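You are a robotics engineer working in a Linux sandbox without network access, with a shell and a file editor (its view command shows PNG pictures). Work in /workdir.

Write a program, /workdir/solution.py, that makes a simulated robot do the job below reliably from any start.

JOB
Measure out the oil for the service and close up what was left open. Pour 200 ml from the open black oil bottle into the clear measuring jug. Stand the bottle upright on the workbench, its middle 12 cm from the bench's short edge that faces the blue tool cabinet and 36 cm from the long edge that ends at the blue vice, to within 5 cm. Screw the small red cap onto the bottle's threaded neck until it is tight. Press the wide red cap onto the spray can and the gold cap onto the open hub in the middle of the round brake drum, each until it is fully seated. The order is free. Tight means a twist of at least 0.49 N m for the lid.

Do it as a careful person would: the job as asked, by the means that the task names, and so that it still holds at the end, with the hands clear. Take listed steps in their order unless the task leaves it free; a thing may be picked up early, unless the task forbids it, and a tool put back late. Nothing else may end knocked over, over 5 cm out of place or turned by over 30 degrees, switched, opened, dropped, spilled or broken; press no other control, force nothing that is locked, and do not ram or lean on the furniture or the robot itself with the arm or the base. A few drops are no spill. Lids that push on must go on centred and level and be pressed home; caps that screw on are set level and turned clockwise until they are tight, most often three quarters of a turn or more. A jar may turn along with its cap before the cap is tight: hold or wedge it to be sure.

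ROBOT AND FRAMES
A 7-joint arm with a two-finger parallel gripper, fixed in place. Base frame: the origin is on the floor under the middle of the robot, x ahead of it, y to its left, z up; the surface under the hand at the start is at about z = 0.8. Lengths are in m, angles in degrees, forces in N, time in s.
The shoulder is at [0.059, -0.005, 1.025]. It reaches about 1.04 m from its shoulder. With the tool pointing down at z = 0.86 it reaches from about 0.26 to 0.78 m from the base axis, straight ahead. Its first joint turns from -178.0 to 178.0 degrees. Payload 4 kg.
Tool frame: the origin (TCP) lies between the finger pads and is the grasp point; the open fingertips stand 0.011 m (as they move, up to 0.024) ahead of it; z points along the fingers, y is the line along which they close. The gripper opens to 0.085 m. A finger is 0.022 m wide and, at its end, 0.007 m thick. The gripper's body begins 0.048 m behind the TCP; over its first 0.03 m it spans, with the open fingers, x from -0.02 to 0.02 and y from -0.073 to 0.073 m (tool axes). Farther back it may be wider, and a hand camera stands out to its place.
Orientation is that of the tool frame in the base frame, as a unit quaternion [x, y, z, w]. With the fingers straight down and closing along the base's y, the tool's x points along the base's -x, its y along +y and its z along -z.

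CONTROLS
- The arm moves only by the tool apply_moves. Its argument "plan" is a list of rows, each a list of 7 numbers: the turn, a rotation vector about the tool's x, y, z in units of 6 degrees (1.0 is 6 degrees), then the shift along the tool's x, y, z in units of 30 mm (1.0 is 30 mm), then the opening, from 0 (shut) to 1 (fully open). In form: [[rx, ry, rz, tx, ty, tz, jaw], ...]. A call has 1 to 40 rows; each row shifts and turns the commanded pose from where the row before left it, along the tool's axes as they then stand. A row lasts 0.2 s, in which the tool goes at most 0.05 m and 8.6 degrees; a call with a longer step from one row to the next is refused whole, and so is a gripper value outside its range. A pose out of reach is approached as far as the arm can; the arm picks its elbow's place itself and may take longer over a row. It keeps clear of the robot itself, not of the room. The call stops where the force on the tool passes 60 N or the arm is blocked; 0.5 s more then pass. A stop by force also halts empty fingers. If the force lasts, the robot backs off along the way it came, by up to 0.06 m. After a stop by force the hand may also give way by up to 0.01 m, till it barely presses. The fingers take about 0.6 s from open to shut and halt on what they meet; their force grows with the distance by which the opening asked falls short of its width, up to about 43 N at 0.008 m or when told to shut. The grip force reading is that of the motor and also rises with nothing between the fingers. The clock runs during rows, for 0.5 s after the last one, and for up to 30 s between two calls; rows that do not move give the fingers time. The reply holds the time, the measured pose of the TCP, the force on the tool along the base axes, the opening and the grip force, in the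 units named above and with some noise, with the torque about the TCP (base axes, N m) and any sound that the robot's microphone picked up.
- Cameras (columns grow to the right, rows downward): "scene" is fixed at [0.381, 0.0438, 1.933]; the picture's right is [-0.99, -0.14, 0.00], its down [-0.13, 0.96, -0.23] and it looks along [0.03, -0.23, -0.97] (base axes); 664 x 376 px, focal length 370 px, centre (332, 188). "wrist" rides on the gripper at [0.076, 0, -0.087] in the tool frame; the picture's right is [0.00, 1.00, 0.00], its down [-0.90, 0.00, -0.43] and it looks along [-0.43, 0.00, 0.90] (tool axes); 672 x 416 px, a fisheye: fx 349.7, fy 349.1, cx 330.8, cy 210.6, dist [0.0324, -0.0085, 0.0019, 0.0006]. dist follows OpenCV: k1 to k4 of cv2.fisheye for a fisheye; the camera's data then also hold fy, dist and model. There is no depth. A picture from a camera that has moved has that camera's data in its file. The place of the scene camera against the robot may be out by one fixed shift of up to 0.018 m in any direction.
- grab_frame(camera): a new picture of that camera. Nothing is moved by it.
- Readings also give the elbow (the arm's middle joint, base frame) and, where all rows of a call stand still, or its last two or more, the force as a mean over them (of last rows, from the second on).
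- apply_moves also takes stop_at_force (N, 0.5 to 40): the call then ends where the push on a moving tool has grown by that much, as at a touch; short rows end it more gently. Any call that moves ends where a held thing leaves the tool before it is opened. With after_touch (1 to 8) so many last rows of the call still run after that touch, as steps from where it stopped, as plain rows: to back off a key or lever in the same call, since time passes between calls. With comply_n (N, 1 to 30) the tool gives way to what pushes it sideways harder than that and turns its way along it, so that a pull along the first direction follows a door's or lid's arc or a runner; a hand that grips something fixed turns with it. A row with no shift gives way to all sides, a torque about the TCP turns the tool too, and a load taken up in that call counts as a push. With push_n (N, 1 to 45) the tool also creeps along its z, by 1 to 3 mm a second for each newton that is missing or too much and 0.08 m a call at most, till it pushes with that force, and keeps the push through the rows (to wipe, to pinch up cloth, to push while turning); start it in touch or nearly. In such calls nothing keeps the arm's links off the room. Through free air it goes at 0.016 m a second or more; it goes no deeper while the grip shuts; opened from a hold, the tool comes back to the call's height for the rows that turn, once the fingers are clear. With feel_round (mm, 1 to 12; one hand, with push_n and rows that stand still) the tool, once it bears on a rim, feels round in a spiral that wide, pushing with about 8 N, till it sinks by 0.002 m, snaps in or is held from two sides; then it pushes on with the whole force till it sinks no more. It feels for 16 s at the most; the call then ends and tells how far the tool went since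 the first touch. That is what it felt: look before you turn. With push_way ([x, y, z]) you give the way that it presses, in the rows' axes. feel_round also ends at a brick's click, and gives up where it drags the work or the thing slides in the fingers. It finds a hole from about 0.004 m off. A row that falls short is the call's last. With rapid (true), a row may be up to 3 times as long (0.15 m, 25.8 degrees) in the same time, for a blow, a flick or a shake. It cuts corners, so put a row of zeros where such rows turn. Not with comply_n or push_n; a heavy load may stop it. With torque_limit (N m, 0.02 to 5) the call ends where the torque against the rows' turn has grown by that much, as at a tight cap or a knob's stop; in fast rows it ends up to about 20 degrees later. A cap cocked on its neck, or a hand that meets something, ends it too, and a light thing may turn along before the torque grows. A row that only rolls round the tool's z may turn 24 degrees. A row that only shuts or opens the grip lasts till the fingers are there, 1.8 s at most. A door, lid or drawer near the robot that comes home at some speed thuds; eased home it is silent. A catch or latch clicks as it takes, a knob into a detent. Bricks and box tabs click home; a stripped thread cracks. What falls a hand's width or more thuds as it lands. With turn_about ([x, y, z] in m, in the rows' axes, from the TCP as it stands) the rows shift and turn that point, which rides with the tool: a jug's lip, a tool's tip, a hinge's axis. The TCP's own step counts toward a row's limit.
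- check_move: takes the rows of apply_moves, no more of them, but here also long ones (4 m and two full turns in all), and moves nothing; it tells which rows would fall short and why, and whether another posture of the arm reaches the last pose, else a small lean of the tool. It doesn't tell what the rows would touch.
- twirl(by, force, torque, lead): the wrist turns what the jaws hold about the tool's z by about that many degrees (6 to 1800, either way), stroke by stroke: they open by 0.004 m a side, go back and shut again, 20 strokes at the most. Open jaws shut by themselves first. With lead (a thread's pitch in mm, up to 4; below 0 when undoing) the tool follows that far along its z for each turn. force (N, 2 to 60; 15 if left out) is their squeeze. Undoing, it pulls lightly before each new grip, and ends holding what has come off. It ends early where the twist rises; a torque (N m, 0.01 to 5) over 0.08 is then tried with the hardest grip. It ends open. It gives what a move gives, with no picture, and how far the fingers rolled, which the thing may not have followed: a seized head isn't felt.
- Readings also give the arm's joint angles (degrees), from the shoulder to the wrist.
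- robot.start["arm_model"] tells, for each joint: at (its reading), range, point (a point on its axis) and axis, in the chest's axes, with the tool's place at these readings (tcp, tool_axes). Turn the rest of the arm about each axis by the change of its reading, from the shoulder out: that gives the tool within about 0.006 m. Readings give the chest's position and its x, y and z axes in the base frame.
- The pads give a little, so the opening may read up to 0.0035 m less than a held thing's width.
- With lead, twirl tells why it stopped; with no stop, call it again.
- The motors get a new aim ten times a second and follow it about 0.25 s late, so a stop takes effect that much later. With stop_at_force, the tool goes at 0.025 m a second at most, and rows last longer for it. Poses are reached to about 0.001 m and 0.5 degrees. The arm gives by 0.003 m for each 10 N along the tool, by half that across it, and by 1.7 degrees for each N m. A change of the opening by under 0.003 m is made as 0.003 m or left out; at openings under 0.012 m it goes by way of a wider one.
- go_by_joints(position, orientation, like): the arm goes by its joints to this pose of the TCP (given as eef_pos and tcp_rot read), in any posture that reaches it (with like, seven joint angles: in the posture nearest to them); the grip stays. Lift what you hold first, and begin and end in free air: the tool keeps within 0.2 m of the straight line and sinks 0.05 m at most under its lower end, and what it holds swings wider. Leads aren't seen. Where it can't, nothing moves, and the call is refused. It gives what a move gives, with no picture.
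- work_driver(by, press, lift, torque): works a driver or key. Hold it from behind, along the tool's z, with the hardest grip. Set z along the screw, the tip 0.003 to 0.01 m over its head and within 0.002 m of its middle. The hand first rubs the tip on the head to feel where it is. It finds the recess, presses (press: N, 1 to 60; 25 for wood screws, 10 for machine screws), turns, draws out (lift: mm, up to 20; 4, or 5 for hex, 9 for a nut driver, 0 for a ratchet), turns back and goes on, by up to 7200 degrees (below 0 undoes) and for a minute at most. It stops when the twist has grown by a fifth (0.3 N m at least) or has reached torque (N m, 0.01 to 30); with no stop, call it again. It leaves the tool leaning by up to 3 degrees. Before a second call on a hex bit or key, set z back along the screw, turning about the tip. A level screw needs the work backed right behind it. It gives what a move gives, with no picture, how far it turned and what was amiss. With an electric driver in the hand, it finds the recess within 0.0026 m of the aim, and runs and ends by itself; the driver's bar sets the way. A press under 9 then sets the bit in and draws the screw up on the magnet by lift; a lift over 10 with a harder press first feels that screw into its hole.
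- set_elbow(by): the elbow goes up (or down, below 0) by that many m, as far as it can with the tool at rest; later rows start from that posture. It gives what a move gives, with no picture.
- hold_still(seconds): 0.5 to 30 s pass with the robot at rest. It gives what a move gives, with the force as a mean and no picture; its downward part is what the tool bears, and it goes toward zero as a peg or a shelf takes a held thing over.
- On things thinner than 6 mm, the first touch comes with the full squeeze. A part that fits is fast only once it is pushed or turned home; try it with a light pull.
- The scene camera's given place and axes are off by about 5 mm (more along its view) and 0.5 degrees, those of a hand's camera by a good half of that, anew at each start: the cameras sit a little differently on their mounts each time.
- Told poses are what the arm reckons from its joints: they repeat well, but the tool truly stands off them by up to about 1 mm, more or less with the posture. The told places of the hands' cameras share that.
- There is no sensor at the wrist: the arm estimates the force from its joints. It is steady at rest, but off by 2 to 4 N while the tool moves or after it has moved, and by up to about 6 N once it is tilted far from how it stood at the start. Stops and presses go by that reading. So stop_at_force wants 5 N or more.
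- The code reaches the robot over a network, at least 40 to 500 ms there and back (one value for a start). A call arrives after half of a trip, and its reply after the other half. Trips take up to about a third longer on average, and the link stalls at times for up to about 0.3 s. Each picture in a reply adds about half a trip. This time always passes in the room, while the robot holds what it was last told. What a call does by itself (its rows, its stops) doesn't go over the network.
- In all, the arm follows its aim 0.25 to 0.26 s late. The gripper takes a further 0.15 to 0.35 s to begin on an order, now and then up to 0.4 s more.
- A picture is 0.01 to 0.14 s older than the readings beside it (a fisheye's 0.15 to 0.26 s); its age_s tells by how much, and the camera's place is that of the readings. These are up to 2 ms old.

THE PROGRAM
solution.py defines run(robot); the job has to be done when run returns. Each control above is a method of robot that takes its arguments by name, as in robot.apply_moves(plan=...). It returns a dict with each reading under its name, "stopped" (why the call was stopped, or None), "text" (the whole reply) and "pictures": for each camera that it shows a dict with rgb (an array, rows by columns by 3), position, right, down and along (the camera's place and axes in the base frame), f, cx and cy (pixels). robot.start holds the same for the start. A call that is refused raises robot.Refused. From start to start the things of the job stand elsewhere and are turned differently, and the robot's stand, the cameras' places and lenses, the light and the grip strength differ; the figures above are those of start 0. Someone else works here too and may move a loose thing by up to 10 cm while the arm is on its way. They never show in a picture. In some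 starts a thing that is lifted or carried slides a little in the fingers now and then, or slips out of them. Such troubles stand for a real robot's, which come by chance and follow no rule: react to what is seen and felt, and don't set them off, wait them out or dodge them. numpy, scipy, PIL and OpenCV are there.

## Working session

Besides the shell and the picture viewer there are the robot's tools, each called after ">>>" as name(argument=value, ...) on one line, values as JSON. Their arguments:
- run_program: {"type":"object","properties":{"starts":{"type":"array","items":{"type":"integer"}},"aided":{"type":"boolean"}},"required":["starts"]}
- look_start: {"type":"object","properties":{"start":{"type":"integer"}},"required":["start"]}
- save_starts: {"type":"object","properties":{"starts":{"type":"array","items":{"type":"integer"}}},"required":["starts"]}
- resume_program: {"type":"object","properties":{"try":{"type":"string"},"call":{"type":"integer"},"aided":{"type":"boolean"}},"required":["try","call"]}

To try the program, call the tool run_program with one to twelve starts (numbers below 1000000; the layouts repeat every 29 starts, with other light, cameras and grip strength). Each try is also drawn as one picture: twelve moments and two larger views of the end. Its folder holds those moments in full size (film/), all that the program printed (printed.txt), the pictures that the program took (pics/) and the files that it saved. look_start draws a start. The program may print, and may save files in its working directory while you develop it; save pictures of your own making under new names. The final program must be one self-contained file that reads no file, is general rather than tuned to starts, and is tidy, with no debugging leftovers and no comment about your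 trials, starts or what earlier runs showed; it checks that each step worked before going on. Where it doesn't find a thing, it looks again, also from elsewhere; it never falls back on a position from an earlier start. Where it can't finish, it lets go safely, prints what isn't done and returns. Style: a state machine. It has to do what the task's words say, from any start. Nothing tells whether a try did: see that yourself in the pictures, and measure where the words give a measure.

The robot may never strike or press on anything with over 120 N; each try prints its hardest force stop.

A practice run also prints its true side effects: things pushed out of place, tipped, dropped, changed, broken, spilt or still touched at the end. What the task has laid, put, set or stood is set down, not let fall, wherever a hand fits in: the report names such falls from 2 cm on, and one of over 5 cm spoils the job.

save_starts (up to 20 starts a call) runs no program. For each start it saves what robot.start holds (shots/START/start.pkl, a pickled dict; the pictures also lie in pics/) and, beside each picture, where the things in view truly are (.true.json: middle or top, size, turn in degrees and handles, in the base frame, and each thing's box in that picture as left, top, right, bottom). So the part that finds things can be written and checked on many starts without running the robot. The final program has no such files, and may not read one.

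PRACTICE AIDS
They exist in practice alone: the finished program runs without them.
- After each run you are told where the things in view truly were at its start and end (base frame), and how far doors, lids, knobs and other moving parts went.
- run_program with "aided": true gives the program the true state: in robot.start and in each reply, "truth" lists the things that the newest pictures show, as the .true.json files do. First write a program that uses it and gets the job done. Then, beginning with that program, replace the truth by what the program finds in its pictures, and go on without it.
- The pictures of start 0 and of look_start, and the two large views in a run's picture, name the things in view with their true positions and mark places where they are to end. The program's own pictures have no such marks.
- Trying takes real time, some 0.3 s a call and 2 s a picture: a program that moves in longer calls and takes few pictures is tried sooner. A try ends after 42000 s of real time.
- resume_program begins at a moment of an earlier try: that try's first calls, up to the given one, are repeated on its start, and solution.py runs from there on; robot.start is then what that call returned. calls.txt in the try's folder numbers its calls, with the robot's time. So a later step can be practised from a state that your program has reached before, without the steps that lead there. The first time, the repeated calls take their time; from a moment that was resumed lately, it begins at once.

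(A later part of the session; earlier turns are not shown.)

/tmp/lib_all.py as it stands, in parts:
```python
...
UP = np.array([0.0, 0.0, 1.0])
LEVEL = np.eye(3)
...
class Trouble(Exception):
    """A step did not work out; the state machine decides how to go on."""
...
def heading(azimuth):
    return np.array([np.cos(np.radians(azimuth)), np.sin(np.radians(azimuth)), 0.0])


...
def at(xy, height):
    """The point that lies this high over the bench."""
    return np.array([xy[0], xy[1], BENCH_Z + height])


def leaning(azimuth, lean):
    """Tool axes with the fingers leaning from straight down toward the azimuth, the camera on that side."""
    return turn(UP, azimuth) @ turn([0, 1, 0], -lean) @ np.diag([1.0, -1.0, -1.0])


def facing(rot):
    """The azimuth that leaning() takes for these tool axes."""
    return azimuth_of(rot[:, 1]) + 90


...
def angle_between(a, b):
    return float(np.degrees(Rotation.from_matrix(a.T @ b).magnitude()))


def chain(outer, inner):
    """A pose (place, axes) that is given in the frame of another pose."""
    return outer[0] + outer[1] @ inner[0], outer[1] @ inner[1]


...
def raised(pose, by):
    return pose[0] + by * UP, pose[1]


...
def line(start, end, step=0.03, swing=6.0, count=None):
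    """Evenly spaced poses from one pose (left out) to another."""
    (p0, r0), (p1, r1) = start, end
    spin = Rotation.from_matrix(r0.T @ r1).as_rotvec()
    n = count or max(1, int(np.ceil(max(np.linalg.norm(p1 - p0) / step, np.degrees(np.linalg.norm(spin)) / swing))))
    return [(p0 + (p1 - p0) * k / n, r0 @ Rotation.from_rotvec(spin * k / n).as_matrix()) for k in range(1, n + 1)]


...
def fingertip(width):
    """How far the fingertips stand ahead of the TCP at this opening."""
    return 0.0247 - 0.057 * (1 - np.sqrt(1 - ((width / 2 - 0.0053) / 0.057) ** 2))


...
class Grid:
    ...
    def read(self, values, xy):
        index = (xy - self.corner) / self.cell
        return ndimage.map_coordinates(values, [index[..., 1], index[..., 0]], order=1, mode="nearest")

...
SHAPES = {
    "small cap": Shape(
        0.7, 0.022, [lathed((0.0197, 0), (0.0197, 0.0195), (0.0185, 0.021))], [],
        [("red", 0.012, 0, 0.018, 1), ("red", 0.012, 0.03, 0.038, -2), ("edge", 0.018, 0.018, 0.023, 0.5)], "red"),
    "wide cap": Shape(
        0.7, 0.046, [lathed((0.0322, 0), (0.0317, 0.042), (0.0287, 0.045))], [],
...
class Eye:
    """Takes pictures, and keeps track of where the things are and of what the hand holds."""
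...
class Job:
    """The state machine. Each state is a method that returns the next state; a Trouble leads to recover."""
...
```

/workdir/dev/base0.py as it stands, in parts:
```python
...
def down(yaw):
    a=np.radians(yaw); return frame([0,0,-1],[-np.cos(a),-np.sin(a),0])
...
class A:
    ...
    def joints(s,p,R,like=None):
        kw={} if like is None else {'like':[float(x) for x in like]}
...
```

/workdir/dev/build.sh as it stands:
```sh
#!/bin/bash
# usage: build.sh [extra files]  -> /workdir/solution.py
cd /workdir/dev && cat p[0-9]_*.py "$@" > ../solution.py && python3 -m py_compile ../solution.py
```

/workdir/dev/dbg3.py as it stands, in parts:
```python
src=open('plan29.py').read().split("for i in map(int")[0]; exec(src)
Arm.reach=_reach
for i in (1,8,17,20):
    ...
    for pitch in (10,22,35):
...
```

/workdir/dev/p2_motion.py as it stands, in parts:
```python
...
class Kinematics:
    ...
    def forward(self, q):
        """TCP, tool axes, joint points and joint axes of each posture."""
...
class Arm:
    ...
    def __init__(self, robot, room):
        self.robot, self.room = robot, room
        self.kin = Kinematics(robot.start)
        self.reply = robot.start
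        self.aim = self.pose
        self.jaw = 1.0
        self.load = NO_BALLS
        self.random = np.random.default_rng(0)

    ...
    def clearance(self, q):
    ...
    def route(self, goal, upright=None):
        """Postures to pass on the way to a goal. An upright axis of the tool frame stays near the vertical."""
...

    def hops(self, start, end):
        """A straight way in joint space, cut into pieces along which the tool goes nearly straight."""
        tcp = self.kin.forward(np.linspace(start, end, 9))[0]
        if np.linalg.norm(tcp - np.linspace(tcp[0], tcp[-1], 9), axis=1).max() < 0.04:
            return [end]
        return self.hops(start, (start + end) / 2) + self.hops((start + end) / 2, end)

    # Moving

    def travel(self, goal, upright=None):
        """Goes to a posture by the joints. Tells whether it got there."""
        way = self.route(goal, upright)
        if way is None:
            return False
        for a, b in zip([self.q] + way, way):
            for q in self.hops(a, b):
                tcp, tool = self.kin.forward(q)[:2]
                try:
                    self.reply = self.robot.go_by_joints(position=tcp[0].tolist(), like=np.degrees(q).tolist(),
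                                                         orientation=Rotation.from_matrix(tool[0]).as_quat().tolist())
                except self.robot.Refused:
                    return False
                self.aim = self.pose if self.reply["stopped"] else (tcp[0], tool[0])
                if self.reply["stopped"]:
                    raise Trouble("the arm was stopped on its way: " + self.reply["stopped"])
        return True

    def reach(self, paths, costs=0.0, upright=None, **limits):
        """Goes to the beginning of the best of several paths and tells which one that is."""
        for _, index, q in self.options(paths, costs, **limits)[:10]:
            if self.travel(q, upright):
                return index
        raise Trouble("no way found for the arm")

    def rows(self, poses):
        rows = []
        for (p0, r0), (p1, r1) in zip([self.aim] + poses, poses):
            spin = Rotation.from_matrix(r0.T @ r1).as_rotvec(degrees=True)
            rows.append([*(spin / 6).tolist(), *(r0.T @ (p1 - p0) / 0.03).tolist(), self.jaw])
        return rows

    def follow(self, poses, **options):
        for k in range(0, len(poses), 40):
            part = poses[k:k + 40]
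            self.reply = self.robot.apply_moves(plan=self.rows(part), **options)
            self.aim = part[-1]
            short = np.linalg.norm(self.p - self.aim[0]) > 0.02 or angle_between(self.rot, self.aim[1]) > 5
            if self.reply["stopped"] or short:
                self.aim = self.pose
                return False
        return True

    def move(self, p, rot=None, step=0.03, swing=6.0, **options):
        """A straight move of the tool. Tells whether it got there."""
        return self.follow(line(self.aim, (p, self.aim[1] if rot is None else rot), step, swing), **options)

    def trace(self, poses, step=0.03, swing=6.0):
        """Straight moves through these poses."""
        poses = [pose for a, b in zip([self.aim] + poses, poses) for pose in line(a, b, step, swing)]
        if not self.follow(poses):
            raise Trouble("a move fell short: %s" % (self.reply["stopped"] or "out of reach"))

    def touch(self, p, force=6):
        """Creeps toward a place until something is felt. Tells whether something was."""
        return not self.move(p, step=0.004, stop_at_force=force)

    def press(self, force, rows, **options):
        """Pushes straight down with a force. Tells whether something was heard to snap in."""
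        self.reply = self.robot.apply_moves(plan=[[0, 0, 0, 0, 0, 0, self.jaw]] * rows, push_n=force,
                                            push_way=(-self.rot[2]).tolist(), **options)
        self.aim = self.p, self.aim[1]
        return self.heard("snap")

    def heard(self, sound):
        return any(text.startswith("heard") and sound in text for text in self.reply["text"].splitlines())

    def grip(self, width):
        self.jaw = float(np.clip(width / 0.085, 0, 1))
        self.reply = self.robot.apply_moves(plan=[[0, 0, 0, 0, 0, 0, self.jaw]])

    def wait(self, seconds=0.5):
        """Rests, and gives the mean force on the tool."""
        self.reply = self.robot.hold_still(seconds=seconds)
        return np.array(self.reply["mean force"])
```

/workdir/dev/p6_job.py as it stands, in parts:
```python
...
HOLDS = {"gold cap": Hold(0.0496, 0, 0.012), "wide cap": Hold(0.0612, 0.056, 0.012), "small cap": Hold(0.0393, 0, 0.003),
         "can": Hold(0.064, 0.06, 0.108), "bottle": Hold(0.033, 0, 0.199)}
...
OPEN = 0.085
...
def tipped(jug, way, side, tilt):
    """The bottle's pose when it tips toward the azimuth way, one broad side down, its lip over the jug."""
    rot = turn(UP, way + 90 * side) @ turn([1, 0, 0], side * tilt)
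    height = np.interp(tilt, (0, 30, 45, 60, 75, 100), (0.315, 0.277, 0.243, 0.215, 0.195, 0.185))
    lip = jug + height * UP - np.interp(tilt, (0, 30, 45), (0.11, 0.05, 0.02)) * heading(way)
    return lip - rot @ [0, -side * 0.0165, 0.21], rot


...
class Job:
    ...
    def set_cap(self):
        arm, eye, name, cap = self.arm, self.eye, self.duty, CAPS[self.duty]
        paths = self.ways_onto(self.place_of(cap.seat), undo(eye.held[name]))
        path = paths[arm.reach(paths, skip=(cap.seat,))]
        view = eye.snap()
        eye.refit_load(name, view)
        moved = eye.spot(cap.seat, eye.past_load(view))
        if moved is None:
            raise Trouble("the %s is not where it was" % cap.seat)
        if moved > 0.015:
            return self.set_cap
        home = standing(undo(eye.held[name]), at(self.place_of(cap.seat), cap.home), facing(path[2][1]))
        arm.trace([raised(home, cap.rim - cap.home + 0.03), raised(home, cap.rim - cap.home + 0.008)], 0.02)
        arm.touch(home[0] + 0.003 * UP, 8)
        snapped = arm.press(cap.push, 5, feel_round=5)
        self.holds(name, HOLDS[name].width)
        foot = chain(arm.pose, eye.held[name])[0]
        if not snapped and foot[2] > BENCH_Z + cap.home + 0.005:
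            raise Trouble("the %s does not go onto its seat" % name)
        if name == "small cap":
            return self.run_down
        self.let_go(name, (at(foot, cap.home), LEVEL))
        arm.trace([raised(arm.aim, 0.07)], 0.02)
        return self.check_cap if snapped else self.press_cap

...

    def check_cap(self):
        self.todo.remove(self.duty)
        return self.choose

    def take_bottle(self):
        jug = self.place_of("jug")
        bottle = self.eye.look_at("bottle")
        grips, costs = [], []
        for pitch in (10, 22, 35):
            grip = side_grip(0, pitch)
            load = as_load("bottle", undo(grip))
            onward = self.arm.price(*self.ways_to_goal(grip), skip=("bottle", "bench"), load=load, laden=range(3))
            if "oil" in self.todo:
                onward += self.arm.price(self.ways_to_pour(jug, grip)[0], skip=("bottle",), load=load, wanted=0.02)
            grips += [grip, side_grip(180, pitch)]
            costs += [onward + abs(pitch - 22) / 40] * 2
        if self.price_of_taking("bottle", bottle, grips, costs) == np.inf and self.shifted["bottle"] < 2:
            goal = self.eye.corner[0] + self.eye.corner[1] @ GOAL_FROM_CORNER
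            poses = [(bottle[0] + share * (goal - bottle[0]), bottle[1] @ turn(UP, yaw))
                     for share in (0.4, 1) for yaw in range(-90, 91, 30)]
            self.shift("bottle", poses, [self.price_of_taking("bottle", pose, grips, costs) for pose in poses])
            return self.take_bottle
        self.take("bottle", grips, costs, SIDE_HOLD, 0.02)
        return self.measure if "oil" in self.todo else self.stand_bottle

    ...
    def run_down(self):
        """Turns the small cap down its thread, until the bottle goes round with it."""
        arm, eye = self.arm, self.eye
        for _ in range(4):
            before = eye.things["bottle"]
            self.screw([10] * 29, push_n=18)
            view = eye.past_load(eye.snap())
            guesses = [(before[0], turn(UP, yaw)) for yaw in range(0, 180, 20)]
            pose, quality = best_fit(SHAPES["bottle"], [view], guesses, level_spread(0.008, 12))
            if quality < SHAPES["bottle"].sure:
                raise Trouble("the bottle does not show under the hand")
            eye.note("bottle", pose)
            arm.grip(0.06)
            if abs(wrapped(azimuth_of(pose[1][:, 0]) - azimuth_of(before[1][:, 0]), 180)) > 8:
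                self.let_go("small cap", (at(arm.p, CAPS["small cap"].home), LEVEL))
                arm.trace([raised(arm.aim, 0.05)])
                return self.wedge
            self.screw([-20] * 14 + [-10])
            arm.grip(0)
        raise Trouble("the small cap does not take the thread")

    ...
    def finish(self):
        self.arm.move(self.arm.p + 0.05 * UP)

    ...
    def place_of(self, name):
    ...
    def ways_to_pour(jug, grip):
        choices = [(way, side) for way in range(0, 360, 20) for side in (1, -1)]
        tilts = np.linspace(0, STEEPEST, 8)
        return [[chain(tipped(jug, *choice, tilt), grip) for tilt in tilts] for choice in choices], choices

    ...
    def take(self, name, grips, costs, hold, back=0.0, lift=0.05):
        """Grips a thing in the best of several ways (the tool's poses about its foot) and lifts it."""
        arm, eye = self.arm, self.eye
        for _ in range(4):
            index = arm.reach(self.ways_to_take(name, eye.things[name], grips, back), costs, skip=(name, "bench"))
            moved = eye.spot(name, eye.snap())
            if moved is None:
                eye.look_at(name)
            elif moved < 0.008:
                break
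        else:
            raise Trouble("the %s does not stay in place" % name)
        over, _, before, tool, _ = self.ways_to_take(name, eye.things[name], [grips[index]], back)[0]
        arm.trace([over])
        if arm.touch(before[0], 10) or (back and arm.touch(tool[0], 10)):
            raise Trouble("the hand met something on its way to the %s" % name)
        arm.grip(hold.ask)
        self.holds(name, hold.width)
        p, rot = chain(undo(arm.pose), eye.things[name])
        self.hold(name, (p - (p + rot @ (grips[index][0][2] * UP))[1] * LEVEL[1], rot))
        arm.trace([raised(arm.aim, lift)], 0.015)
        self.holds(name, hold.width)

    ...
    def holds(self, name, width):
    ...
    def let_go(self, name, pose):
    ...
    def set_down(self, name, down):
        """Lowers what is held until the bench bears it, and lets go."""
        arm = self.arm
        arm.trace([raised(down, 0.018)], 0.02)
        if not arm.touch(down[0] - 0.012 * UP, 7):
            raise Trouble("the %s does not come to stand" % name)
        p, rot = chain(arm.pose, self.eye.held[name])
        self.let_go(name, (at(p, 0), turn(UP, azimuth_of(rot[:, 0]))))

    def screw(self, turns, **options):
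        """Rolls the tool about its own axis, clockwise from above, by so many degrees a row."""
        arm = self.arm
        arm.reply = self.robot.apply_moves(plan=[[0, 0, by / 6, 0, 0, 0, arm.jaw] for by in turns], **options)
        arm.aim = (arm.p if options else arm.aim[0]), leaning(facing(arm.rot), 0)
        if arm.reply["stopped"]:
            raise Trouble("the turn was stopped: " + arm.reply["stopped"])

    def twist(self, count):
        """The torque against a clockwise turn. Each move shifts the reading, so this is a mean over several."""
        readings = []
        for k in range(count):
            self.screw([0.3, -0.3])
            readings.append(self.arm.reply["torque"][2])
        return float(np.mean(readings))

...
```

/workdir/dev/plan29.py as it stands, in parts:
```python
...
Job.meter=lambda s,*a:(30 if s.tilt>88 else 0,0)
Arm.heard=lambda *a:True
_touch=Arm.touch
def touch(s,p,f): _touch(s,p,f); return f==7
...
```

```bash
cd /workdir/dev && python3 - <<'E'
s=open('p6_job.py').read()
s=s.replace("(0.315, 0.277, 0.243, 0.215, 0.195, 0.185)","(0.315, 0.285, 0.26, 0.235, 0.21, 0.195)")
s=s.replace("choices = [(way, side) for way in range(0, 360, 20) for side in (1, -1)]","choices = [(way, side) for way in range(0, 360, 10) for side in (1, -1)]")
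s=s.replace("for pitch in (10, 22, 35):","for pitch in (12, 20, 28, 36):")
open('p6_job.py','w').write(s)
E
python3 dbg3.py | head -10
export OMP_NUM_THREADS=1; (python3 plan29.py $(seq 0 2 28) > /tmp/a0 2>&1 & python3 plan29.py $(seq 1 2 28) > /tmp/a1 2>&1; wait); cat /tmp/a0 /tmp/a1 | grep -v "Not done" | sed -E 's/\|(measu|set_c)[^|]*//g'
```

```text
1 0.8712645851145866 -35.41184826991531
   10 (200, 1) 0.61 [0.037 0.048 0.041 0.02  0.018 0.028 0.041 0.044] [-13.  65.   0.  47. -87. -56.  70.]
   10 (210, 1) 1.12 [0.037 0.048 0.036 0.015 0.009 0.015 0.028 0.04 ] [-15.  57.   0.  67. -71. -48.  53.]
   10 (90, -1) 2.18 [0.026 0.036 0.039 0.023 0.02  0.017 0.007 0.002] [-63.  72.  -0.  30.  95. -62. -81.]
   22 (200, 1) 0.79 [0.037 0.048 0.042 0.024 0.015 0.015 0.027 0.035] [ -14.   63.   -0.   39. -108.  -54.   90.]
   22 (210, 1) 1.88 [0.037 0.048 0.042 0.021 0.009 0.004 0.014 0.025] [-16.  54.   0.  60. -96. -40.  78.]
   22 (70, -1) 2.3 [0.032 0.042 0.042 0.024 0.01  0.001 0.005 0.01 ] [-59.  51.  -0.  67.  90. -36. -73.]
   35 (80, -1) 1.1 [0.029 0.039 0.041 0.024 0.015 0.014 0.014 0.01 ] [-68.  65. -40.  33.  -6.  49.  54.]
   35 (70, -1) 1.31 [0.032 0.042 0.042 0.024 0.015 0.012 0.006 0.007] [-57.  51.  -1.  54. -52.  38.  68.]
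   35 (40, -1) 1.51 [0.015 0.018 0.021 0.022 0.015 0.014 0.008 0.006] [-47.  37.  -3.  82.  45.   8. -47.]
0 take 876/0.2/15|take 313/0.3/15|SHIFT 417/0.2/0|take 42/0.3/54|pour 84/0.8/97|stand 195/0.2/54|take 72/0.5/0|wedge 45/0.2/0| 20s
2 take 876/0.1/25|take 269/0.2/15|take 24/1.5/62|pour 134/0.3/96|stand 218/0.2/62|take 69/0.5/0|wedge 65/0.2/0| 12s
4 take 925/0.2/0|take 560/0.2/15|take 6/0.8/54|pour 64/0.8/97|stand 192/0.2/54|take 69/0.5/0|wedge 53/0.2/0| 16s
6 take 919/0.1/25|take 447/0.3/0|take 25/1.2/54|pour 91/0.6/97|stand 196/0.2/54|take 78/0.5/0|wedge 55/0.2/0| 15s
8 take 917/0.1/15|take 183/0.1/45|take 17/0.7/54|pour 57/0.4/97|stand 201/0.3/54|take 66/0.5/0|wedge 59/0.4/0| 11s
10 take 730/0.1/25|take 153/0.2/25|take 16/0.9/54|pour 61/0.8/97|stand 264/0.2/54|take 65/0.5/0|wedge 52/0.3/0| 13s
12 take 851/0.1/25|take 6/1.4/25|take 30/0.5/62|pour 122/0.2/96|stand 178/0.2/62|take 79/0.3/0|wedge 71/0.1/0| 13s
14 take 868/0.1/25|take 329/0.1/25|SHIFT 433/0.3/0|take 37/0.5/70|pour 104/0.2/94|stand 166/0.4/70|take 72/0.5/0|wedge 54/0.2/0| 18s
16 take 918/0.1/15|take 83/0.3/35|take 38/0.4/62|pour 59/0.3/96|stand 159/0.1/62|take 66/0.3/0|wedge 59/0.4/0| 12s
18 take 759/0.2/15|take 254/0.3/15|take 35/1.2/70|pour 77/0.2/94|stand 113/0.3/70|take 79/0.5/0|wedge 46/0.4/0| 14s
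20 take 918/0.1/15|take 172/0.1/35|take 12/0.8/70|pour 104/0.5/94|stand 130/0.1/70|take 66/0.5/0|wedge 59/0.4/0| 12s
22 take 930/0.1/15|take 294/0.1/25|take 31/0.4/70|pour 80/0.2/94|stand 173/0.1/70|take 70/0.5/0|wedge 69/0.2/0| 20s
24 take 526/0.2/0|take 280/0.1/35|take 8/0.7/70|pour 67/0.2/94|stand 174/0.5/70|take 70/0.1/0|wedge 42/1.5/0| 14s
26 take 824/0.1/25|take 252/0.1/35|take 5/2.0/54|pour 45/0.5/97|stand 130/0.1/54|take 78/0.5/0|wedge 46/0.2/0| 14s
28 take 930/0.1/15|take 219/0.1/35|take 29/0.5/70|pour 78/0.2/94|stand 173/0.2/70|take 70/0.5/0|wedge 69/0.2/0| 14s
1 take 606/0.2/15|take 161/0.2/25|SHIFT 64/0.2/20|take 28/0.4/70|pour 5/0.6/94|stand 229/0.5/70|take 67/0.3/0|wedge 60/0.2/0| 14s
3 take 879/0.2/15|take 155/0.2/25|take 7/1.4/54|pour 86/0.4/97|stand 244/0.2/54|take 69/0.3/0|wedge 65/0.2/0| 13s
5 take 926/0.2/15|take 207/0.3/0|take 5/1.6/54|pour 58/0.6/97|stand 192/0.3/54|take 69/0.1/0|wedge 34/1.4/0| 17s
7 take 887/0.1/15|take 331/0.1/25|SHIFT 375/0.2/0|take 35/0.6/62|pour 87/0.2/96|stand 175/0.4/62|take 79/0.2/0|wedge 66/0.1/0| 17s
9 take 797/0.1/25|SHIFT 213/0.1/25|take 86/0.2/25|take 31/0.4/62|pour 94/0.2/96|stand 189/0.1/62|take 78/0.2/0|wedge 63/0.2/0| 14s
11 take 821/0.1/25|take 14/1.2/45|SHIFT 291/0.2/20|take 30/0.2/62|pour 47/0.2/96|stand 119/0.1/62|take 78/0.5/0|wedge 46/0.2/0| 16s
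13 take 652/0.1/35|take 84/0.3/35|take 33/0.5/62|pour 112/0.3/96|stand 253/0.1/62|take 79/0.2/0|wedge 63/0.2/0| 12s
15 take 733/0.1/35|SHIFT 131/0.2/25|take 17/0.7/45|take 31/0.1/62|pour 52/0.2/96|stand 203/0.1/62|take 78/0.3/0|wedge 76/0.2/0| 12s
17 take 877/0.2/15|take 138/0.2/25|take 23/0.8/62|pour 19/0.4/96|stand 246/0.3/62|take 67/0.3/0|wedge 60/0.2/0| 11s
19 take 887/0.1/15|take 317/0.2/15|take 24/1.4/62|pour 23/0.3/96|stand 150/0.2/62|take 79/0.5/0|wedge 55/0.1/0| 14s
21 take 872/0.1/25|SHIFT 207/0.1/25|take 58/0.6/15|take 23/0.6/62|pour 114/0.3/96|stand 224/0.4/62|take 69/0.3/0|wedge 41/1.5/0| 14s
23 take 828/0.1/15|take 177/0.2/25|take 7/1.1/70
 18s
25 take 766/0.1/25|take 70/0.1/35|SHIFT 115/0.2/20|take 27/0.4/70|pour 116/0.2/94|stand 188/0.1/70|take 69/0.3/0|wedge 71/0.2/0| 16s
27 take 826/0.1/25|take 167/0.1/35|take 28/0.4/62|pour 122/0.5/96|stand 224/0.1/62|take 79/0.5/0|wedge 69/0.2/0| 12s
```

```bash
cd /workdir/dev && python3 - <<'E'
s=open('p2_motion.py').read()
a=s.index("    def reach(self"); b=s.index("    def rows(self")
s=s[:a]+'''    def rise(self, by):
        """Lifts the hand straight up, if it can. Tells whether it did."""
        path = [raised(self.aim, by * share) for share in (0.5, 1)]
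        return bool(self.options([path], here=True, least=min(0, self.clearance(self.q[None])[0]) - 0.005)) \\
            and self.move(path[-1][0], step=0.02)

    def reach(self, paths, costs=0.0, upright=None, **limits):
        """Goes to the beginning of the best of several paths and tells which one that is."""
        options = self.options(paths, costs, **limits)
        for count in (2, 4, 8, 16) if options else ():
            for _, index, q in options[:count]:
                if self.travel(q, upright):
                    return index
            self.rise(0.06)
        raise Trouble("no way found for the arm")

'''+s[b:]
open('p2_motion.py','w').write(s)
E
cat > x_log.py <<'E'


# ---- dev logging (not part of the final program)
import os, pickle, sys, time
_LOG=open('log.txt','w'); _N=[0]; _TRUTH=[None]; _JOB=[None]
def log(*a):
    t=_JOB[0].arm.reply['time'] if _JOB[0] else 0
    print('%6.1f'%t,*a,file=_LOG,flush=True)
def _key(t):
    n=t['name']
    if n=='lid': return 'small cap' if max(t['size'])<0.055 else 'wide cap'
    return {'grease cap':'gold cap','motor oil bottle':'bottle','measuring jug':'jug','penetrating oil can':'can','brake drum':'drum','mower cylinder head':'head'}.get(n)
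_SEEN={}
def _true(name):
    t=(_TRUTH[0] or {}).get(name)
    if t is None: return None
    c=np.array(t['centre'])
    return c-0.015*heading(t['yaw']) if name=='jug' else c
class _Robot:
    def __init__(s,r): s.r=r; s.start=r.start; s.Refused=r.Refused; s.n=0
    def __getattr__(s,k):
        f=getattr(s.r,k)
        def g(**kw):
            s.n+=1
            try: r=f(**kw)
            except s.r.Refused as e: log('   REFUSED',k,str(e)[:150]); raise
            extra=[l for l in r['text'].split('\n') if l.split(':')[0].strip() not in ('time','eef_pos','tcp_rot','force','torque','gripper_width','grasp_force','joint angles','elbow','chest position','chest axes','mean force','') and k!='grab_frame']
            opt={a:b for a,b in kw.items() if a in('push_n','feel_round','stop_at_force')}
            if r.get('stopped') or any('heard' in l for l in extra) or 'feel_round' in opt:
                log('   #%d'%s.n,k,opt,r['eef_pos'],'F',r['force'],'w',r['gripper_width'],'|'.join(extra)[:260])
            if r.get('truth'):
                _TRUTH[0]={_key(t):t for t in r['truth'] if _key(t)}
                for n,t in _TRUTH[0].items():
                    held=_JOB[0] and n in _JOB[0].eye.held
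                    if n in _SEEN and not held and not _SEEN[n][2] and np.linalg.norm(np.array(t['centre'])-_SEEN[n][0])>0.004: log('   MOVED',n,_SEEN[n][0],'(t=%.1f)'%_SEEN[n][1],'->',t['centre'],'yaw',t['yaw'],'tilt',t['tilt'])
                    _SEEN[n]=(t['centre'],r['time'],held)
            s.last=r
            return r
        return g
def _snap(self,_f=Eye.snap):
    v=_f(self); r=self.robot.last; _N[0]+=1; who=sys._getframe(1).f_code.co_name
    pickle.dump({'pic':r['pictures']['wrist'],'p':self.arm.p,'R':self.arm.rot,'w':self.arm.width,'truth':_TRUTH[0] if r.get('truth') else None,'mount':self.mount,'tint':self.tint,'things':dict(self.things),'held':dict(self.held),'who':who,'corner':self.corner},open('v%02d.pkl'%_N[0],'wb'))
    for n,pose in self.held.items():
        t=(_TRUTH[0] or {}).get(n)
        if t:
            p,R=chain(self.arm.pose,pose); log('   held',n,'err(tool)',(1e3*(np.array(t['centre'])-p-R[:,2]*{'bottle':.1115,'small cap':.011,'wide cap':.023,'gold cap':.015,'can':.081}[n])@self.arm.rot).round(1),'tilt',t['tilt'],'model %.1f'%np.degrees(np.arccos(min(1,R[2,2]))),'w',self.arm.width)
    return v
Eye.snap=_snap
_Q=[]
def best_fit(*a,_f=best_fit):
    r=_f(*a); _Q.append(r[1]); return r
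def _spot(self,name,*views,_f=Eye.spot):
    _Q.clear(); r=_f(self,name,*views); t=_true(name)
    log('  v%02d spot'%_N[0],name,'moved',None if r is None else round(r*1e3,1),'q',np.round(_Q[:5],2),'err',(1e3*(self.things[name][0]-t)[:2]).round(1) if t is not None else '')
    return r
Eye.spot=_spot
def _survey(self,names,*a,_f=Eye.survey):
    _f(self,names,*a); log('  survey',{n:self.things[n][0][:2].round(3).tolist() if n in self.things else None for n in names})
Eye.survey=_survey
def _refit(self,name,view,_f=Eye.refit_load):
    b=self.held[name]; _f(self,name,view); a=self.held[name]
    if a is not b: log('  refit',name,(1e3*(a[0]-b[0])).round(1),round(angle_between(a[1],b[1]),1))
Eye.refit_load=_refit
def read_oil(*a,_f=read_oil):
    r=_f(*a); log('  v%02d OIL'%_N[0],r); return r
def _wrap(name,show=False):
    f=getattr(Job,name)
    def g(self,*a,**k):
        if not show: log('#%d'%self.robot.n,name,self.duty)
        try: r=f(self,*a,**k)
        except Trouble as e:
            if not show: log('TROUBLE',e)
            raise
        if show: log('    ',name,np.round([x for x in a if isinstance(x,(int,float))],2),'tilt %.1f'%self.tilt if name=='meter' else '','->',np.round(r,2) if r is not None else '','w',self.arm.width,self.arm.reply['grasp_force'],'z',self.arm.p[2])
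        return r
    g.__name__=name; setattr(Job,name,g)
for _n in 'survey choose take_cap set_cap press_cap check_cap take_bottle measure pour stand_bottle run_down wedge recover finish inspect shift right_cap'.split():
    if hasattr(Job,_n): _wrap(_n)
for _n in 'meter twist tighten holds set_down'.split(): _wrap(_n,True)
def run(robot):
    t=time.time(); job=_JOB[0]=Job(_Robot(robot))
    try: job.run()
    finally: log('end: calls',job.robot.n,'real %.0f s'%(time.time()-t),'cpu %.0f'%time.process_time())
E
python3 plan29.py 23 | sed -E 's/\|(set_c)[^|]*//g'; ./build.sh x_log.py
```

```text
23 take 828/0.1/15|take 177/0.2/25|take 7/1.1/70|measu 101/0.6/70|pour 94/0.3/94|measu 101/0.6/70|stand 148/0.6/70|take 70/0.3/0|wedge 74/0.2/0| 20s
```

>>> run_program(starts=[2], aided=true)

```text
start 2: the program crashed; ended at 10 s after 3 calls; force stops 0; side effects: none; picture: runs/025_start2/film.png
truly, at the start (base frame, m): motor oil bottle middle [0.395, -0.037, 0.911], turned 42.0 degrees; measuring jug middle [0.611, 0.045, 0.872], turned -62.0 degrees; workbench top top [0.693, -0.156, 0.8], turned 135.0 degrees; penetrating oil can middle [0.785, -0.091, 0.881], turned 143.0 degrees; brake drum middle [0.59, -0.559, 0.834], turned 124.0 degrees; vice jaw middle [0.169, -0.24, 0.87], slid to -0.0 (shut 0.0, open 0.08); vice screw bar middle [0.117, -0.187, 0.846], turned to -0.0 degrees (shut 0.0, open 200.0); lid middle [0.382, -0.297, 0.811], turned 135.0 degrees; grease cap middle [0.368, -0.453, 0.815], turned 135.0 degrees; spark plug middle [0.502, -0.262, 0.843], turned 149.0 degrees; mower cylinder head middle [0.502, -0.262, 0.818], turned 149.0 degrees
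truly, at the end (base frame, m): motor oil bottle middle [0.395, -0.037, 0.911], turned 42.0 degrees; measuring jug middle [0.611, 0.045, 0.872], turned -62.0 degrees; workbench top top [0.693, -0.156, 0.8], turned 135.0 degrees; penetrating oil can middle [0.785, -0.091, 0.881], turned 143.0 degrees; brake drum middle [0.59, -0.559, 0.834], turned 124.0 degrees; vice jaw middle [0.169, -0.24, 0.87], slid to -0.0 (shut 0.0, open 0.08); vice screw bar middle [0.117, -0.187, 0.846], turned to -0.0 degrees (shut 0.0, open 200.0)
truly, parts that move: vice jaw slides from 0 (shut) to 80 (open) mm: -0 at the start, -0 to -0 on the way, -0 at the end; vice screw bar turns from 0 (shut) to 200 (open) degrees: -0 at the start, -0 to -0 on the way, -0 at the end
Traceback (most recent call last):
  File "solution.py", line 1632, in run
    try: job.run()
         ~~~~~~~^^
  File "solution.py", line 1139, in run
    state = state()
  File "solution.py", line 1620, in g
    try: r=f(self,*a,**k)
           ~^^^^^^^^^^^^^
  File "solution.py", line 1154, in survey
    self.eye.survey(names, swing)
    ~~~~~~~~~~~~~~~^^^^^^^^^^^^^^
  File "solution.py", line 1608, in _survey
    _f(self,names,*a); log('  survey',{n:self.things[n][0][:2].round(3).tolist() if n in self.things else None for n in names})
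    ~~^^^^^^^^^^^^^^^
  File "solution.py", line 970, in survey
    views.append(self.snap())
                 ~~~~~~~~~^^
  File "solution.py", line 1591, in _snap
    v=_f(self); r=self.robot.last; _N[0]+=1; who=sys._getframe(1).f_code.co_name
  File "solution.py", line 926, in snap
    view = View(self.robot.grab_frame(camera="wrist")["pictures"]["wrist"], self.arm.width, self.mount)
                ~~~~~~~~~~~~~~~~~~~~~^^^^^^^^^^^^^^^^
  File "solution.py", line 1586, in g
    _SEEN[n]=(t['centre'],r['time'],held)
                          ~^^^^^^^^
KeyError: 'time'
```

```bash
cd /workdir/dev && sed -i "s/_SEEN\[n\]=(t\['centre'\],r\['time'\],held)/_SEEN[n]=(t['centre'],_JOB[0].arm.reply['time'],held)/" x_log.py && ./build.sh x_log.py
```

```text
(no output)
```

>>> run_program(starts=[2], aided=true)

```text
start 2: the program ran to its end; ended at 114 s after 44 calls; force stops 0; side effects: none; picture: runs/026_start2/film.png
truly, at the start (base frame, m): motor oil bottle middle [0.395, -0.037, 0.911], turned 42.0 degrees; measuring jug middle [0.611, 0.045, 0.872], turned -62.0 degrees; workbench top top [0.693, -0.156, 0.8], turned 135.0 degrees; penetrating oil can middle [0.785, -0.091, 0.881], turned 143.0 degrees; brake drum middle [0.59, -0.559, 0.834], turned 124.0 degrees; vice jaw middle [0.169, -0.24, 0.87], slid to -0.0 (shut 0.0, open 0.08); vice screw bar middle [0.117, -0.187, 0.846], turned to -0.0 degrees (shut 0.0, open 200.0); lid middle [0.382, -0.297, 0.811], turned 135.0 degrees; grease cap middle [0.368, -0.453, 0.815], turned 135.0 degrees; spark plug middle [0.502, -0.262, 0.843], turned 149.0 degrees; mower cylinder head middle [0.502, -0.262, 0.818], turned 149.0 degrees
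truly, at the end (base frame, m): motor oil bottle middle [0.395, -0.037, 0.911], turned 42.0 degrees; measuring jug middle [0.611, 0.045, 0.872], turned -62.0 degrees; workbench top top [0.693, -0.156, 0.8], turned 135.0 degrees; penetrating oil can middle [0.785, -0.091, 0.881], turned 143.0 degrees; brake drum middle [0.59, -0.559, 0.834], turned 124.0 degrees; grease cap middle [0.59, -0.559, 0.875], turned 153.0 degrees; wheel nut middle [0.541, -0.549, 0.856], turned 124.0 degrees; wheel nut middle [0.58, -0.608, 0.856], turned 124.0 degrees; wheel nut middle [0.599, -0.509, 0.856], turned 124.0 degrees; wheel nut middle [0.639, -0.568, 0.856], turned 124.0 degrees; first side latch middle [0.726, -0.59, 0.835], turned to 55.0 degrees (shut 0.0, open 80.0); lid middle [0.7, -0.403, 0.823], turned 135.0 degrees; cross screwdriver bit middle [0.721, -0.706, 0.825], turned 135.0 degrees; hex screwdriver bit middle [0.729, -0.698, 0.825], turned 135.0 degrees; star screwdriver bit middle [0.738, -0.689, 0.825], turned 135.0 degrees; cross screwdriver bit middle [0.729, -0.715, 0.825], turned 135.0 degrees
truly, parts that move: vice jaw slides from 0 (shut) to 80 (open) mm: -0 at the start, -0 to -0 on the way, -0 at the end; vice screw bar turns from 0 (shut) to 200 (open) degrees: -0 at the start, -0 to -0 on the way, -0 at the end; first side latch turns from 0 (shut) to 80 (open) degrees: 55 at the start, 55 to 55 on the way, 55 at the end
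press_cap: the gold cap did not snap home
Not done: the gold cap is not pressed home on the hub
Not done: the wide cap is not pressed home on the spray can
Not done: the oil is not measured out
Not done: the bottle does not stand at its place
Not done: the small cap is not tight on the bottle
```

```bash
cd /workdir && cat runs/026_start2/log.txt
```

```text
   0.0 #0 survey survey
  32.3   survey {'drum': [0.59, -0.559], 'bottle': [0.395, -0.037], 'jug': [0.603, 0.058], 'can': [0.785, -0.091], 'wide cap': [0.701, -0.404], 'gold cap': [0.369, -0.453], 'small cap': [0.382, -0.298]}
  32.3 #18 choose survey
  32.3 #18 take_cap gold cap
  46.8   v07 spot gold cap moved 1.0 q [0.86 0.86 0.25 0.21 0.12] err [0.1 1. ]
  53.5   v08 spot gold cap moved 0.8 q [0.88 0.88 0.14 0.1  0.15] err [-0.   0.2]
  61.7      holds [0.05]  ->  w 0.0496 36.7 z 0.8366
  63.4      holds [0.05]  ->  w 0.0496 36.0 z 0.886
  63.4 #28 set_cap gold cap
  67.9    held gold cap err(tool) [-0.1  0.2 -0.2] tilt 0 model 0.1 w 0.0496
  67.9   v09 spot drum moved 0.4 q [0.81 0.81 0.06 0.04 0.05] err [-0.2  0.1]
  72.9    #34 apply_moves {'push_n': 24, 'feel_round': 5} [0.5909, -0.56, 0.8975] F [-1.2, 2.7, 8.8] w 0.0496 joints allow a turn about the tool's z of: [220.0, -170.0]|the tool went since the first touch: [-0.0007, -0.0002, -0.0003]
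  90.6      holds [0.05]  ->  w 0.0496 36.8 z 0.8975
  94.5 #36 press_cap gold cap
  96.5    #38 apply_moves {} [0.5872, -0.5595, 0.9173] F [-2.4, 2.0, 5.7] w 0.0 joints allow a turn about the tool's z of: [220.0, -170.0]|heard: snap
 104.9    #41 apply_moves {'push_n': 45} [0.5864, -0.5597, 0.9173] F [-2.2, 3.1, 3.2] w 0.0 joints allow a turn about the tool's z of: [230.0, -170.0]|stops so far: 1|stopped in row 12: the arm was blocked; the commanded pose is now the measured one
 112.4 TROUBLE the gold cap did not snap home
 112.4 #43 recover gold cap
 112.4 #43 finish gold cap
 113.7 end: calls 44 real 141 s cpu 13
```

```bash
cd /workdir/dev && python3 - <<'E'
import re
s=open('p2_motion.py').read()
s=s.replace("        self.aim = self.pose\n        self.jaw = 1.0\n","        self.sounds = \"\"\n        self.jaw = 1.0\n")
a=s.index("    # Moving")
s=s[:a]+'''    # Moving

    def call(self, control, **arguments):
        """Works one of the robot's controls. Tells whether it ran to its end."""
        self.reply = control(**arguments)
        self.sounds += "".join(text for text in self.reply["text"].splitlines() if text.startswith("heard"))
        return not self.reply["stopped"]

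    def travel(self, goal, upright=None):
        """Goes to a posture by the joints. Tells whether it got there."""
        way = self.route(goal, upright)
        if way is None:
            return False
        for a, b in zip([self.q] + way, way):
            for q in self.hops(a, b):
                tcp, tool = self.kin.forward(q)[:2]
                try:
                    arrived = self.call(self.robot.go_by_joints, position=tcp[0].tolist(), like=np.degrees(q).tolist(),
                                        orientation=Rotation.from_matrix(tool[0]).as_quat().tolist())
                except self.robot.Refused:
                    return False
                if not arrived:
                    raise Trouble("the arm was stopped on its way: " + self.reply["stopped"])
        return True

    def rise(self, by):
        """Lifts the hand straight up, if it can."""
        path = [raised(self.pose, by * share) for share in (0.5, 1)]
        if self.options([path], here=True, least=min(0, self.clearance(self.q[None])[0]) - 0.005):
            self.trace(path, 0.02)

    def reach(self, paths, costs=0.0, upright=None, **limits):
        """Goes to the beginning of the best of several paths and tells which one that is."""
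        options = self.options(paths, costs, **limits)
        for count in (2, 4, 8, 16) if options else ():
            for _, index, q in options[:count]:
                if self.travel(q, upright):
                    return index
            self.rise(0.06)
        raise Trouble("no way found for the arm")

    def follow(self, poses, step, swing, **options):
        """Straight moves through these poses. Tells whether the tool got to the last."""
        poses = [pose for a, b in zip([self.pose] + poses, poses) for pose in line(a, b, step, swing)]
        rows = []
        for (p0, r0), (p1, r1) in zip([self.pose] + poses, poses):
            spin = Rotation.from_matrix(r0.T @ r1).as_rotvec(degrees=True)
            rows.append([*(spin / 6).tolist(), *(r0.T @ (p1 - p0) / 0.03).tolist(), self.jaw])
        for k in range(0, len(rows), 40):
            p, rot = poses[k:k + 40][-1]
            if not self.call(self.robot.apply_moves, plan=rows[k:k + 40], **options):
                return False
            if np.linalg.norm(self.p - p) > 0.025 or angle_between(self.rot, rot) > 6:
                return False
        return True

    def trace(self, poses, step=0.03, swing=6.0):
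        if not self.follow(poses, step, swing):
            raise Trouble("a move fell short: %s" % (self.reply["stopped"] or "out of reach"))

    def touch(self, pose, force):
        """Creeps toward a pose until something is felt. Tells whether something was."""
        return not self.follow([pose], 0.005, 3, stop_at_force=force)

    def press(self, force, rows, **options):
        """Pushes straight down with a force."""
        self.call(self.robot.apply_moves, plan=[[0, 0, 0, 0, 0, 0, self.jaw]] * rows, push_n=force,
                  push_way=(-self.rot[2]).tolist(), **options)

    def roll(self, turns, **options):
        """Turns the tool about its own axis, clockwise from above, by so many degrees a row."""
        if not self.call(self.robot.apply_moves, plan=[[0, 0, by / 6, 0, 0, 0, self.jaw] for by in turns], **options):
            raise Trouble("a turn was stopped: " + self.reply["stopped"])

    def grip(self, width):
        self.jaw = float(np.clip(width / 0.085, 0, 1))
        self.call(self.robot.apply_moves, plan=[[0, 0, 0, 0, 0, 0, self.jaw]])

    def wait(self, seconds=0.5):
        """Rests, and gives the mean force on the tool."""
        self.call(self.robot.hold_still, seconds=seconds)
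        return np.array(self.reply["mean force"])


'''
open('p2_motion.py','w').write(s)

s=open('p6_job.py').read()
a=s.index("        arm.trace([raised(home, cap.rim - cap.home + 0.03)"); b=s.index("    def check_cap(self):")
s=s[:a]+'''        arm.trace([raised(home, cap.rim - cap.home + 0.03)])
        arm.trace([raised(home, cap.rim - cap.home + 0.008)], 0.02)
        arm.sounds = ""
        arm.touch(raised(home, -0.003), 7)
        if arm.p[2] > home[0][2] + 0.0045:
            arm.press(10, 5, feel_round=5)
        if arm.p[2] > home[0][2] + 0.006:
            raise Trouble("the %s does not go onto its seat" % name)
        self.holds(name, HOLDS[name].width)
        if name == "small cap":
            return self.run_down
        arm.press(cap.push, 10)
        self.let_go(name, (at(self.place_of(cap.seat), cap.home), LEVEL))
        arm.trace([raised(arm.pose, 0.08)], 0.02)
        return self.check_cap if "snap" in arm.sounds else self.press_cap

    def press_cap(self):
        """Presses the cap home from above with the shut fingertips."""
        arm, name = self.arm, self.duty
        lean = np.degrees(np.arcsin(abs(arm.rot[2, 0])))
        rot = leaning(facing(arm.rot), lean)
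        tip = rot @ [-0.011 * min(1, lean / 10), 0, fingertip(0.01)]
        top = self.place_of(name) + SHAPES[name].height * UP - tip, rot
        arm.grip(0)
        arm.trace([raised(top, 0.03), raised(top, 0.006)], 0.02)
        for force in (20, 33, 45):
            if "snap" not in arm.sounds:
                arm.press(force, 12)
        arm.trace([raised(top, 0.08)], 0.02)
        arm.grip(OPEN)
        if "snap" not in arm.sounds:
            raise Trouble("the %s did not snap home" % name)
        return self.check_cap

'''+s[b:]
a=s.index("    def screw(self"); b=s.index("    def twist(self")
s=s[:a]+s[b:]
s=s.replace("self.screw(","self.arm.roll(").replace("arm.aim","arm.pose")
s=s.replace("arm.touch(before[0], 10) or (back and arm.touch(tool[0], 10))","arm.touch(before, 10) or (back and arm.touch(tool, 10))")
s=s.replace("arm.touch(down[0] - 0.012 * UP, 7)","arm.touch(raised(down, -0.012), 7)")
s=s.replace("self.arm.move(self.arm.p + 0.05 * UP)","self.arm.rise(0.05)")
s=s.replace("            self.arm.roll([10] * 29","            arm.roll([10] * 29").replace("            self.arm.roll([-20]","            arm.roll([-20]").replace("            self.arm.roll([1, 1])","            arm.roll([1, 1])")
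open('p6_job.py','w').write(s)

s=open('x_log.py').read()
s=s.replace("or 'feel_round' in opt:","or 'push_n' in opt:").replace("'mean force','')","'mean force','',\"joints allow a turn about the tool's z of\",'stops so far')")
s=s.replace("            s.last=r\n","            if TORQUE and k=='apply_moves' and len(kw['plan'])==2 and kw['plan'][0][2]: log('      roll',round(kw['plan'][0][2]*6,1),'az %.1f'%facing(Rotation.from_quat(r['tcp_rot']).as_matrix()),'T',r['torque'],'F',r['force'],r['eef_pos'])\n            s.last=r\n").replace("_SEEN={}\n","_SEEN={}; TORQUE=True\n")
open('x_log.py','w').write(s)
s=open('plan29.py').read()
s=s.replace("Arm.heard=lambda *a:True\n","def _press(s,*a,**k): s.sounds='snap'\nArm.press=_press\n")
open('plan29.py','w').write(s)
E
grep -n "aim" p*_*.py; python3 plan29.py 0 9 | sed -E 's/\|(set_c)[^|]*//g'; ./build.sh x_log.py
```

```text
0 take 876/0.2/15|take 313/0.3/15|SHIFT 417/0.2/0|take 42/0.3/54|measu 322/0.1/54|pour 84/0.8/97|measu 322/0.2/54|stand 195/0.2/54|take 72/0.5/0|wedge 45/0.2/0|Traceback (most recent call last):
  File "/workdir/dev/plan29.py", line 38, in <module>
    j.run(); print(' %.0fs'%(time.time()-t))
    ~~~~~^^
  File "/tmp/lib_all.py", line 1136, in run
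    state = state()
  File "/tmp/lib_all.py", line 1368, in wedge
    tight = self.tighten()
  File "/workdir/dev/plan29.py", line 21, in <lambda>
    Job.tighten=lambda s:(s.screw([2]*22),True)[1]
                          ^^^^^^^
AttributeError: 'Job' object has no attribute 'screw'
```

>>> run_program(starts=[2,21], aided=true)

```text
start 2: the program ran to its end; ended at 95 s after 43 calls; force stops 0; side effects: none; picture: runs/027_start2/film.png
truly, at the start (base frame, m): motor oil bottle middle [0.395, -0.037, 0.911], turned 42.0 degrees; measuring jug middle [0.611, 0.045, 0.872], turned -62.0 degrees; workbench top top [0.693, -0.156, 0.8], turned 135.0 degrees; penetrating oil can middle [0.785, -0.091, 0.881], turned 143.0 degrees; brake drum middle [0.59, -0.559, 0.834], turned 124.0 degrees; vice jaw middle [0.169, -0.24, 0.87], slid to -0.0 (shut 0.0, open 0.08); vice screw bar middle [0.117, -0.187, 0.846], turned to -0.0 degrees (shut 0.0, open 200.0); lid middle [0.382, -0.297, 0.811], turned 135.0 degrees; grease cap middle [0.368, -0.453, 0.815], turned 135.0 degrees; spark plug middle [0.502, -0.262, 0.843], turned 149.0 degrees; mower cylinder head middle [0.502, -0.262, 0.818], turned 149.0 degrees
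truly, at the end (base frame, m): motor oil bottle middle [0.395, -0.037, 0.911], turned 42.0 degrees; measuring jug middle [0.611, 0.045, 0.872], turned -62.0 degrees; workbench top top [0.693, -0.156, 0.8], turned 135.0 degrees; penetrating oil can middle [0.785, -0.091, 0.881], turned 143.0 degrees; brake drum middle [0.59, -0.559, 0.834], turned 124.0 degrees; grease cap middle [0.59, -0.559, 0.875], turned 151.0 degrees; wheel nut middle [0.639, -0.568, 0.856], turned 124.0 degrees; wheel nut middle [0.58, -0.608, 0.856], turned 124.0 degrees; wheel nut middle [0.599, -0.509, 0.856], turned 124.0 degrees; wheel nut middle [0.541, -0.549, 0.856], turned 124.0 degrees; first side latch middle [0.726, -0.59, 0.835], turned to 55.0 degrees (shut 0.0, open 80.0); lid middle [0.7, -0.403, 0.823], turned 135.0 degrees; hex screwdriver bit middle [0.729, -0.698, 0.825], turned 135.0 degrees; cross screwdriver bit middle [0.721, -0.706, 0.825], turned 135.0 degrees; star screwdriver bit middle [0.738, -0.689, 0.825], turned 135.0 degrees; cross screwdriver bit middle [0.729, -0.715, 0.825], turned 135.0 degrees
truly, parts that move: vice jaw slides from 0 (shut) to 80 (open) mm: -0 at the start, -0 to -0 on the way, -0 at the end; vice screw bar turns from 0 (shut) to 200 (open) degrees: -0 at the start, -0 to -0 on the way, -0 at the end; first side latch turns from 0 (shut) to 80 (open) degrees: 55 at the start, 55 to 55 on the way, 55 at the end
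press_cap: a move fell short: out of reach
Not done: the gold cap is not pressed home on the hub
Not done: the wide cap is not pressed home on the spray can
Not done: the oil is not measured out
Not done: the bottle does not stand at its place
Not done: the small cap is not tight on the bottle

start 21: the program ran to its end; ended at 139 s after 67 calls; force stops 0; side effects: none; picture: runs/027_start21/film.png
truly, at the start (base frame, m): motor oil bottle middle [0.516, -0.007, 0.911], turned 135.0 degrees; measuring jug middle [0.712, -0.056, 0.872], turned 16.0 degrees; workbench top top [0.693, -0.156, 0.8], turned 135.0 degrees; penetrating oil can middle [0.648, -0.327, 0.881], turned -137.0 degrees; brake drum middle [0.621, -0.544, 0.834], turned -53.0 degrees; spark plug middle [0.502, -0.262, 0.843], turned 149.0 degrees; lid middle [0.382, -0.297, 0.811], turned 135.0 degrees; mower cylinder head middle [0.502, -0.262, 0.818], turned 149.0 degrees; vice jaw middle [0.169, -0.24, 0.87], slid to -0.0 (shut 0.0, open 0.08); grease cap middle [0.368, -0.453, 0.815], turned 135.0 degrees; vice screw bar middle [0.117, -0.187, 0.846], turned to -0.0 degrees (shut 0.0, open 200.0)
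truly, at the end (base frame, m): motor oil bottle middle [0.516, -0.007, 0.911], turned 135.0 degrees; measuring jug middle [0.712, -0.056, 0.872], turned 16.0 degrees; workbench top top [0.693, -0.156, 0.8], turned 135.0 degrees; penetrating oil can middle [0.615, -0.308, 0.881], turned -137.0 degrees; brake drum middle [0.621, -0.544, 0.834], turned -53.0 degrees; lid middle [0.711, -0.448, 0.833], turned -158.0 degrees; wheel nut middle [0.627, -0.495, 0.856], turned -53.0 degrees; wheel nut middle [0.67, -0.551, 0.856], turned -53.0 degrees; grease cap middle [0.621, -0.544, 0.875], turned 154.0 degrees; thick extension bar middle [0.844, -0.388, 0.807], turned 147.0 degrees; wheel nut middle [0.571, -0.538, 0.856], turned -52.0 degrees; first side latch middle [0.726, -0.59, 0.835], turned to 55.0 degrees (shut 0.0, open 80.0); wheel nut middle [0.614, -0.594, 0.856], turned -52.0 degrees; quarter drive deep socket middle [0.832, -0.581, 0.833], turned 135.0 degrees; quarter drive deep socket middle [0.884, -0.527, 0.833], turned -45.0 degrees; quarter drive deep socket middle [0.894, -0.537, 0.832], turned 135.0 degrees
truly, parts that move: vice jaw slides from 0 (shut) to 80 (open) mm: -0 at the start, -0 to -0 on the way, -0 at the end; vice screw bar turns from 0 (shut) to 200 (open) degrees: -0 at the start, -0 to -0 on the way, -0 at the end; first side latch turns from 0 (shut) to 80 (open) degrees: 55 at the start, 55 to 55 on the way, 55 at the end
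set_cap: the arm was stopped on its way: the held thing left the tool; the commanded pose is now the measured one
Not done: the wide cap is not pressed home on the spray can
Not done: the oil is not measured out
Not done: the bottle does not stand at its place
Not done: the small cap is not tight on the bottle
```

```bash
cd /workdir && cat runs/027_start2/log.txt
```

```text
   0.0 #0 survey survey
  32.5   survey {'drum': [0.59, -0.559], 'bottle': [0.395, -0.037], 'jug': [0.603, 0.058], 'can': [0.785, -0.091], 'wide cap': [0.701, -0.404], 'gold cap': [0.369, -0.453], 'small cap': [0.382, -0.298]}
  32.5 #18 choose survey
  32.5 #18 take_cap gold cap
  47.5   v07 spot gold cap moved 0.8 q [0.87 0.87 0.23 0.13 0.17] err [0.2 0.8]
  54.1   v08 spot gold cap moved 1.0 q [0.88 0.88 0.13 0.1  0.15] err [-0.  -0.2]
  61.8      holds [0.05]  ->  w 0.0496 36.1 z 0.837
  63.5      holds [0.05]  ->  w 0.0496 36.0 z 0.8869
  63.5 #28 set_cap gold cap
  67.9    held gold cap err(tool) [-0.3 -0.  -0.2] tilt 0 model 0.2 w 0.0496
  67.9   v09 spot drum moved 0.6 q [0.83 0.83 0.08 0.05 0.04] err [-0.   0.1]
  70.6       roll -0.0 az -28.6 T [0.01, 0.28, 0.09] F [0.3, 0.2, 0.8] [0.5908, -0.559, 0.9137]
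  72.1    #34 apply_moves {'stop_at_force': 7} [0.5914, -0.5597, 0.8983] F [-0.2, 0.4, 0.9] w 0.0496 stopped in row 4: the force on the tool changed by as much as was asked; the commanded pose now lies on the row's line, as far along as the tool got
  74.1      holds [0.05]  ->  w 0.0496 35.8 z 0.8983
  74.1    #35 apply_moves {'push_n': 24} [0.593, -0.5605, 0.8949] F [-4.0, 5.2, 21.8] w 0.0496 
  81.2 #37 press_cap gold cap
  84.5    #40 apply_moves {'push_n': 20} [0.5905, -0.5601, 0.9181] F [-6.3, 4.6, 20.2] w 0.0 
  87.9    #41 apply_moves {'push_n': 33} [0.5899, -0.5597, 0.917] F [-10.8, 9.8, 33.2] w 0.0 heard: snap
  93.2 TROUBLE a move fell short: out of reach
  93.2 #42 recover gold cap
  93.2 #42 finish gold cap
  95.0 end: calls 43 real 104 s cpu 13
```

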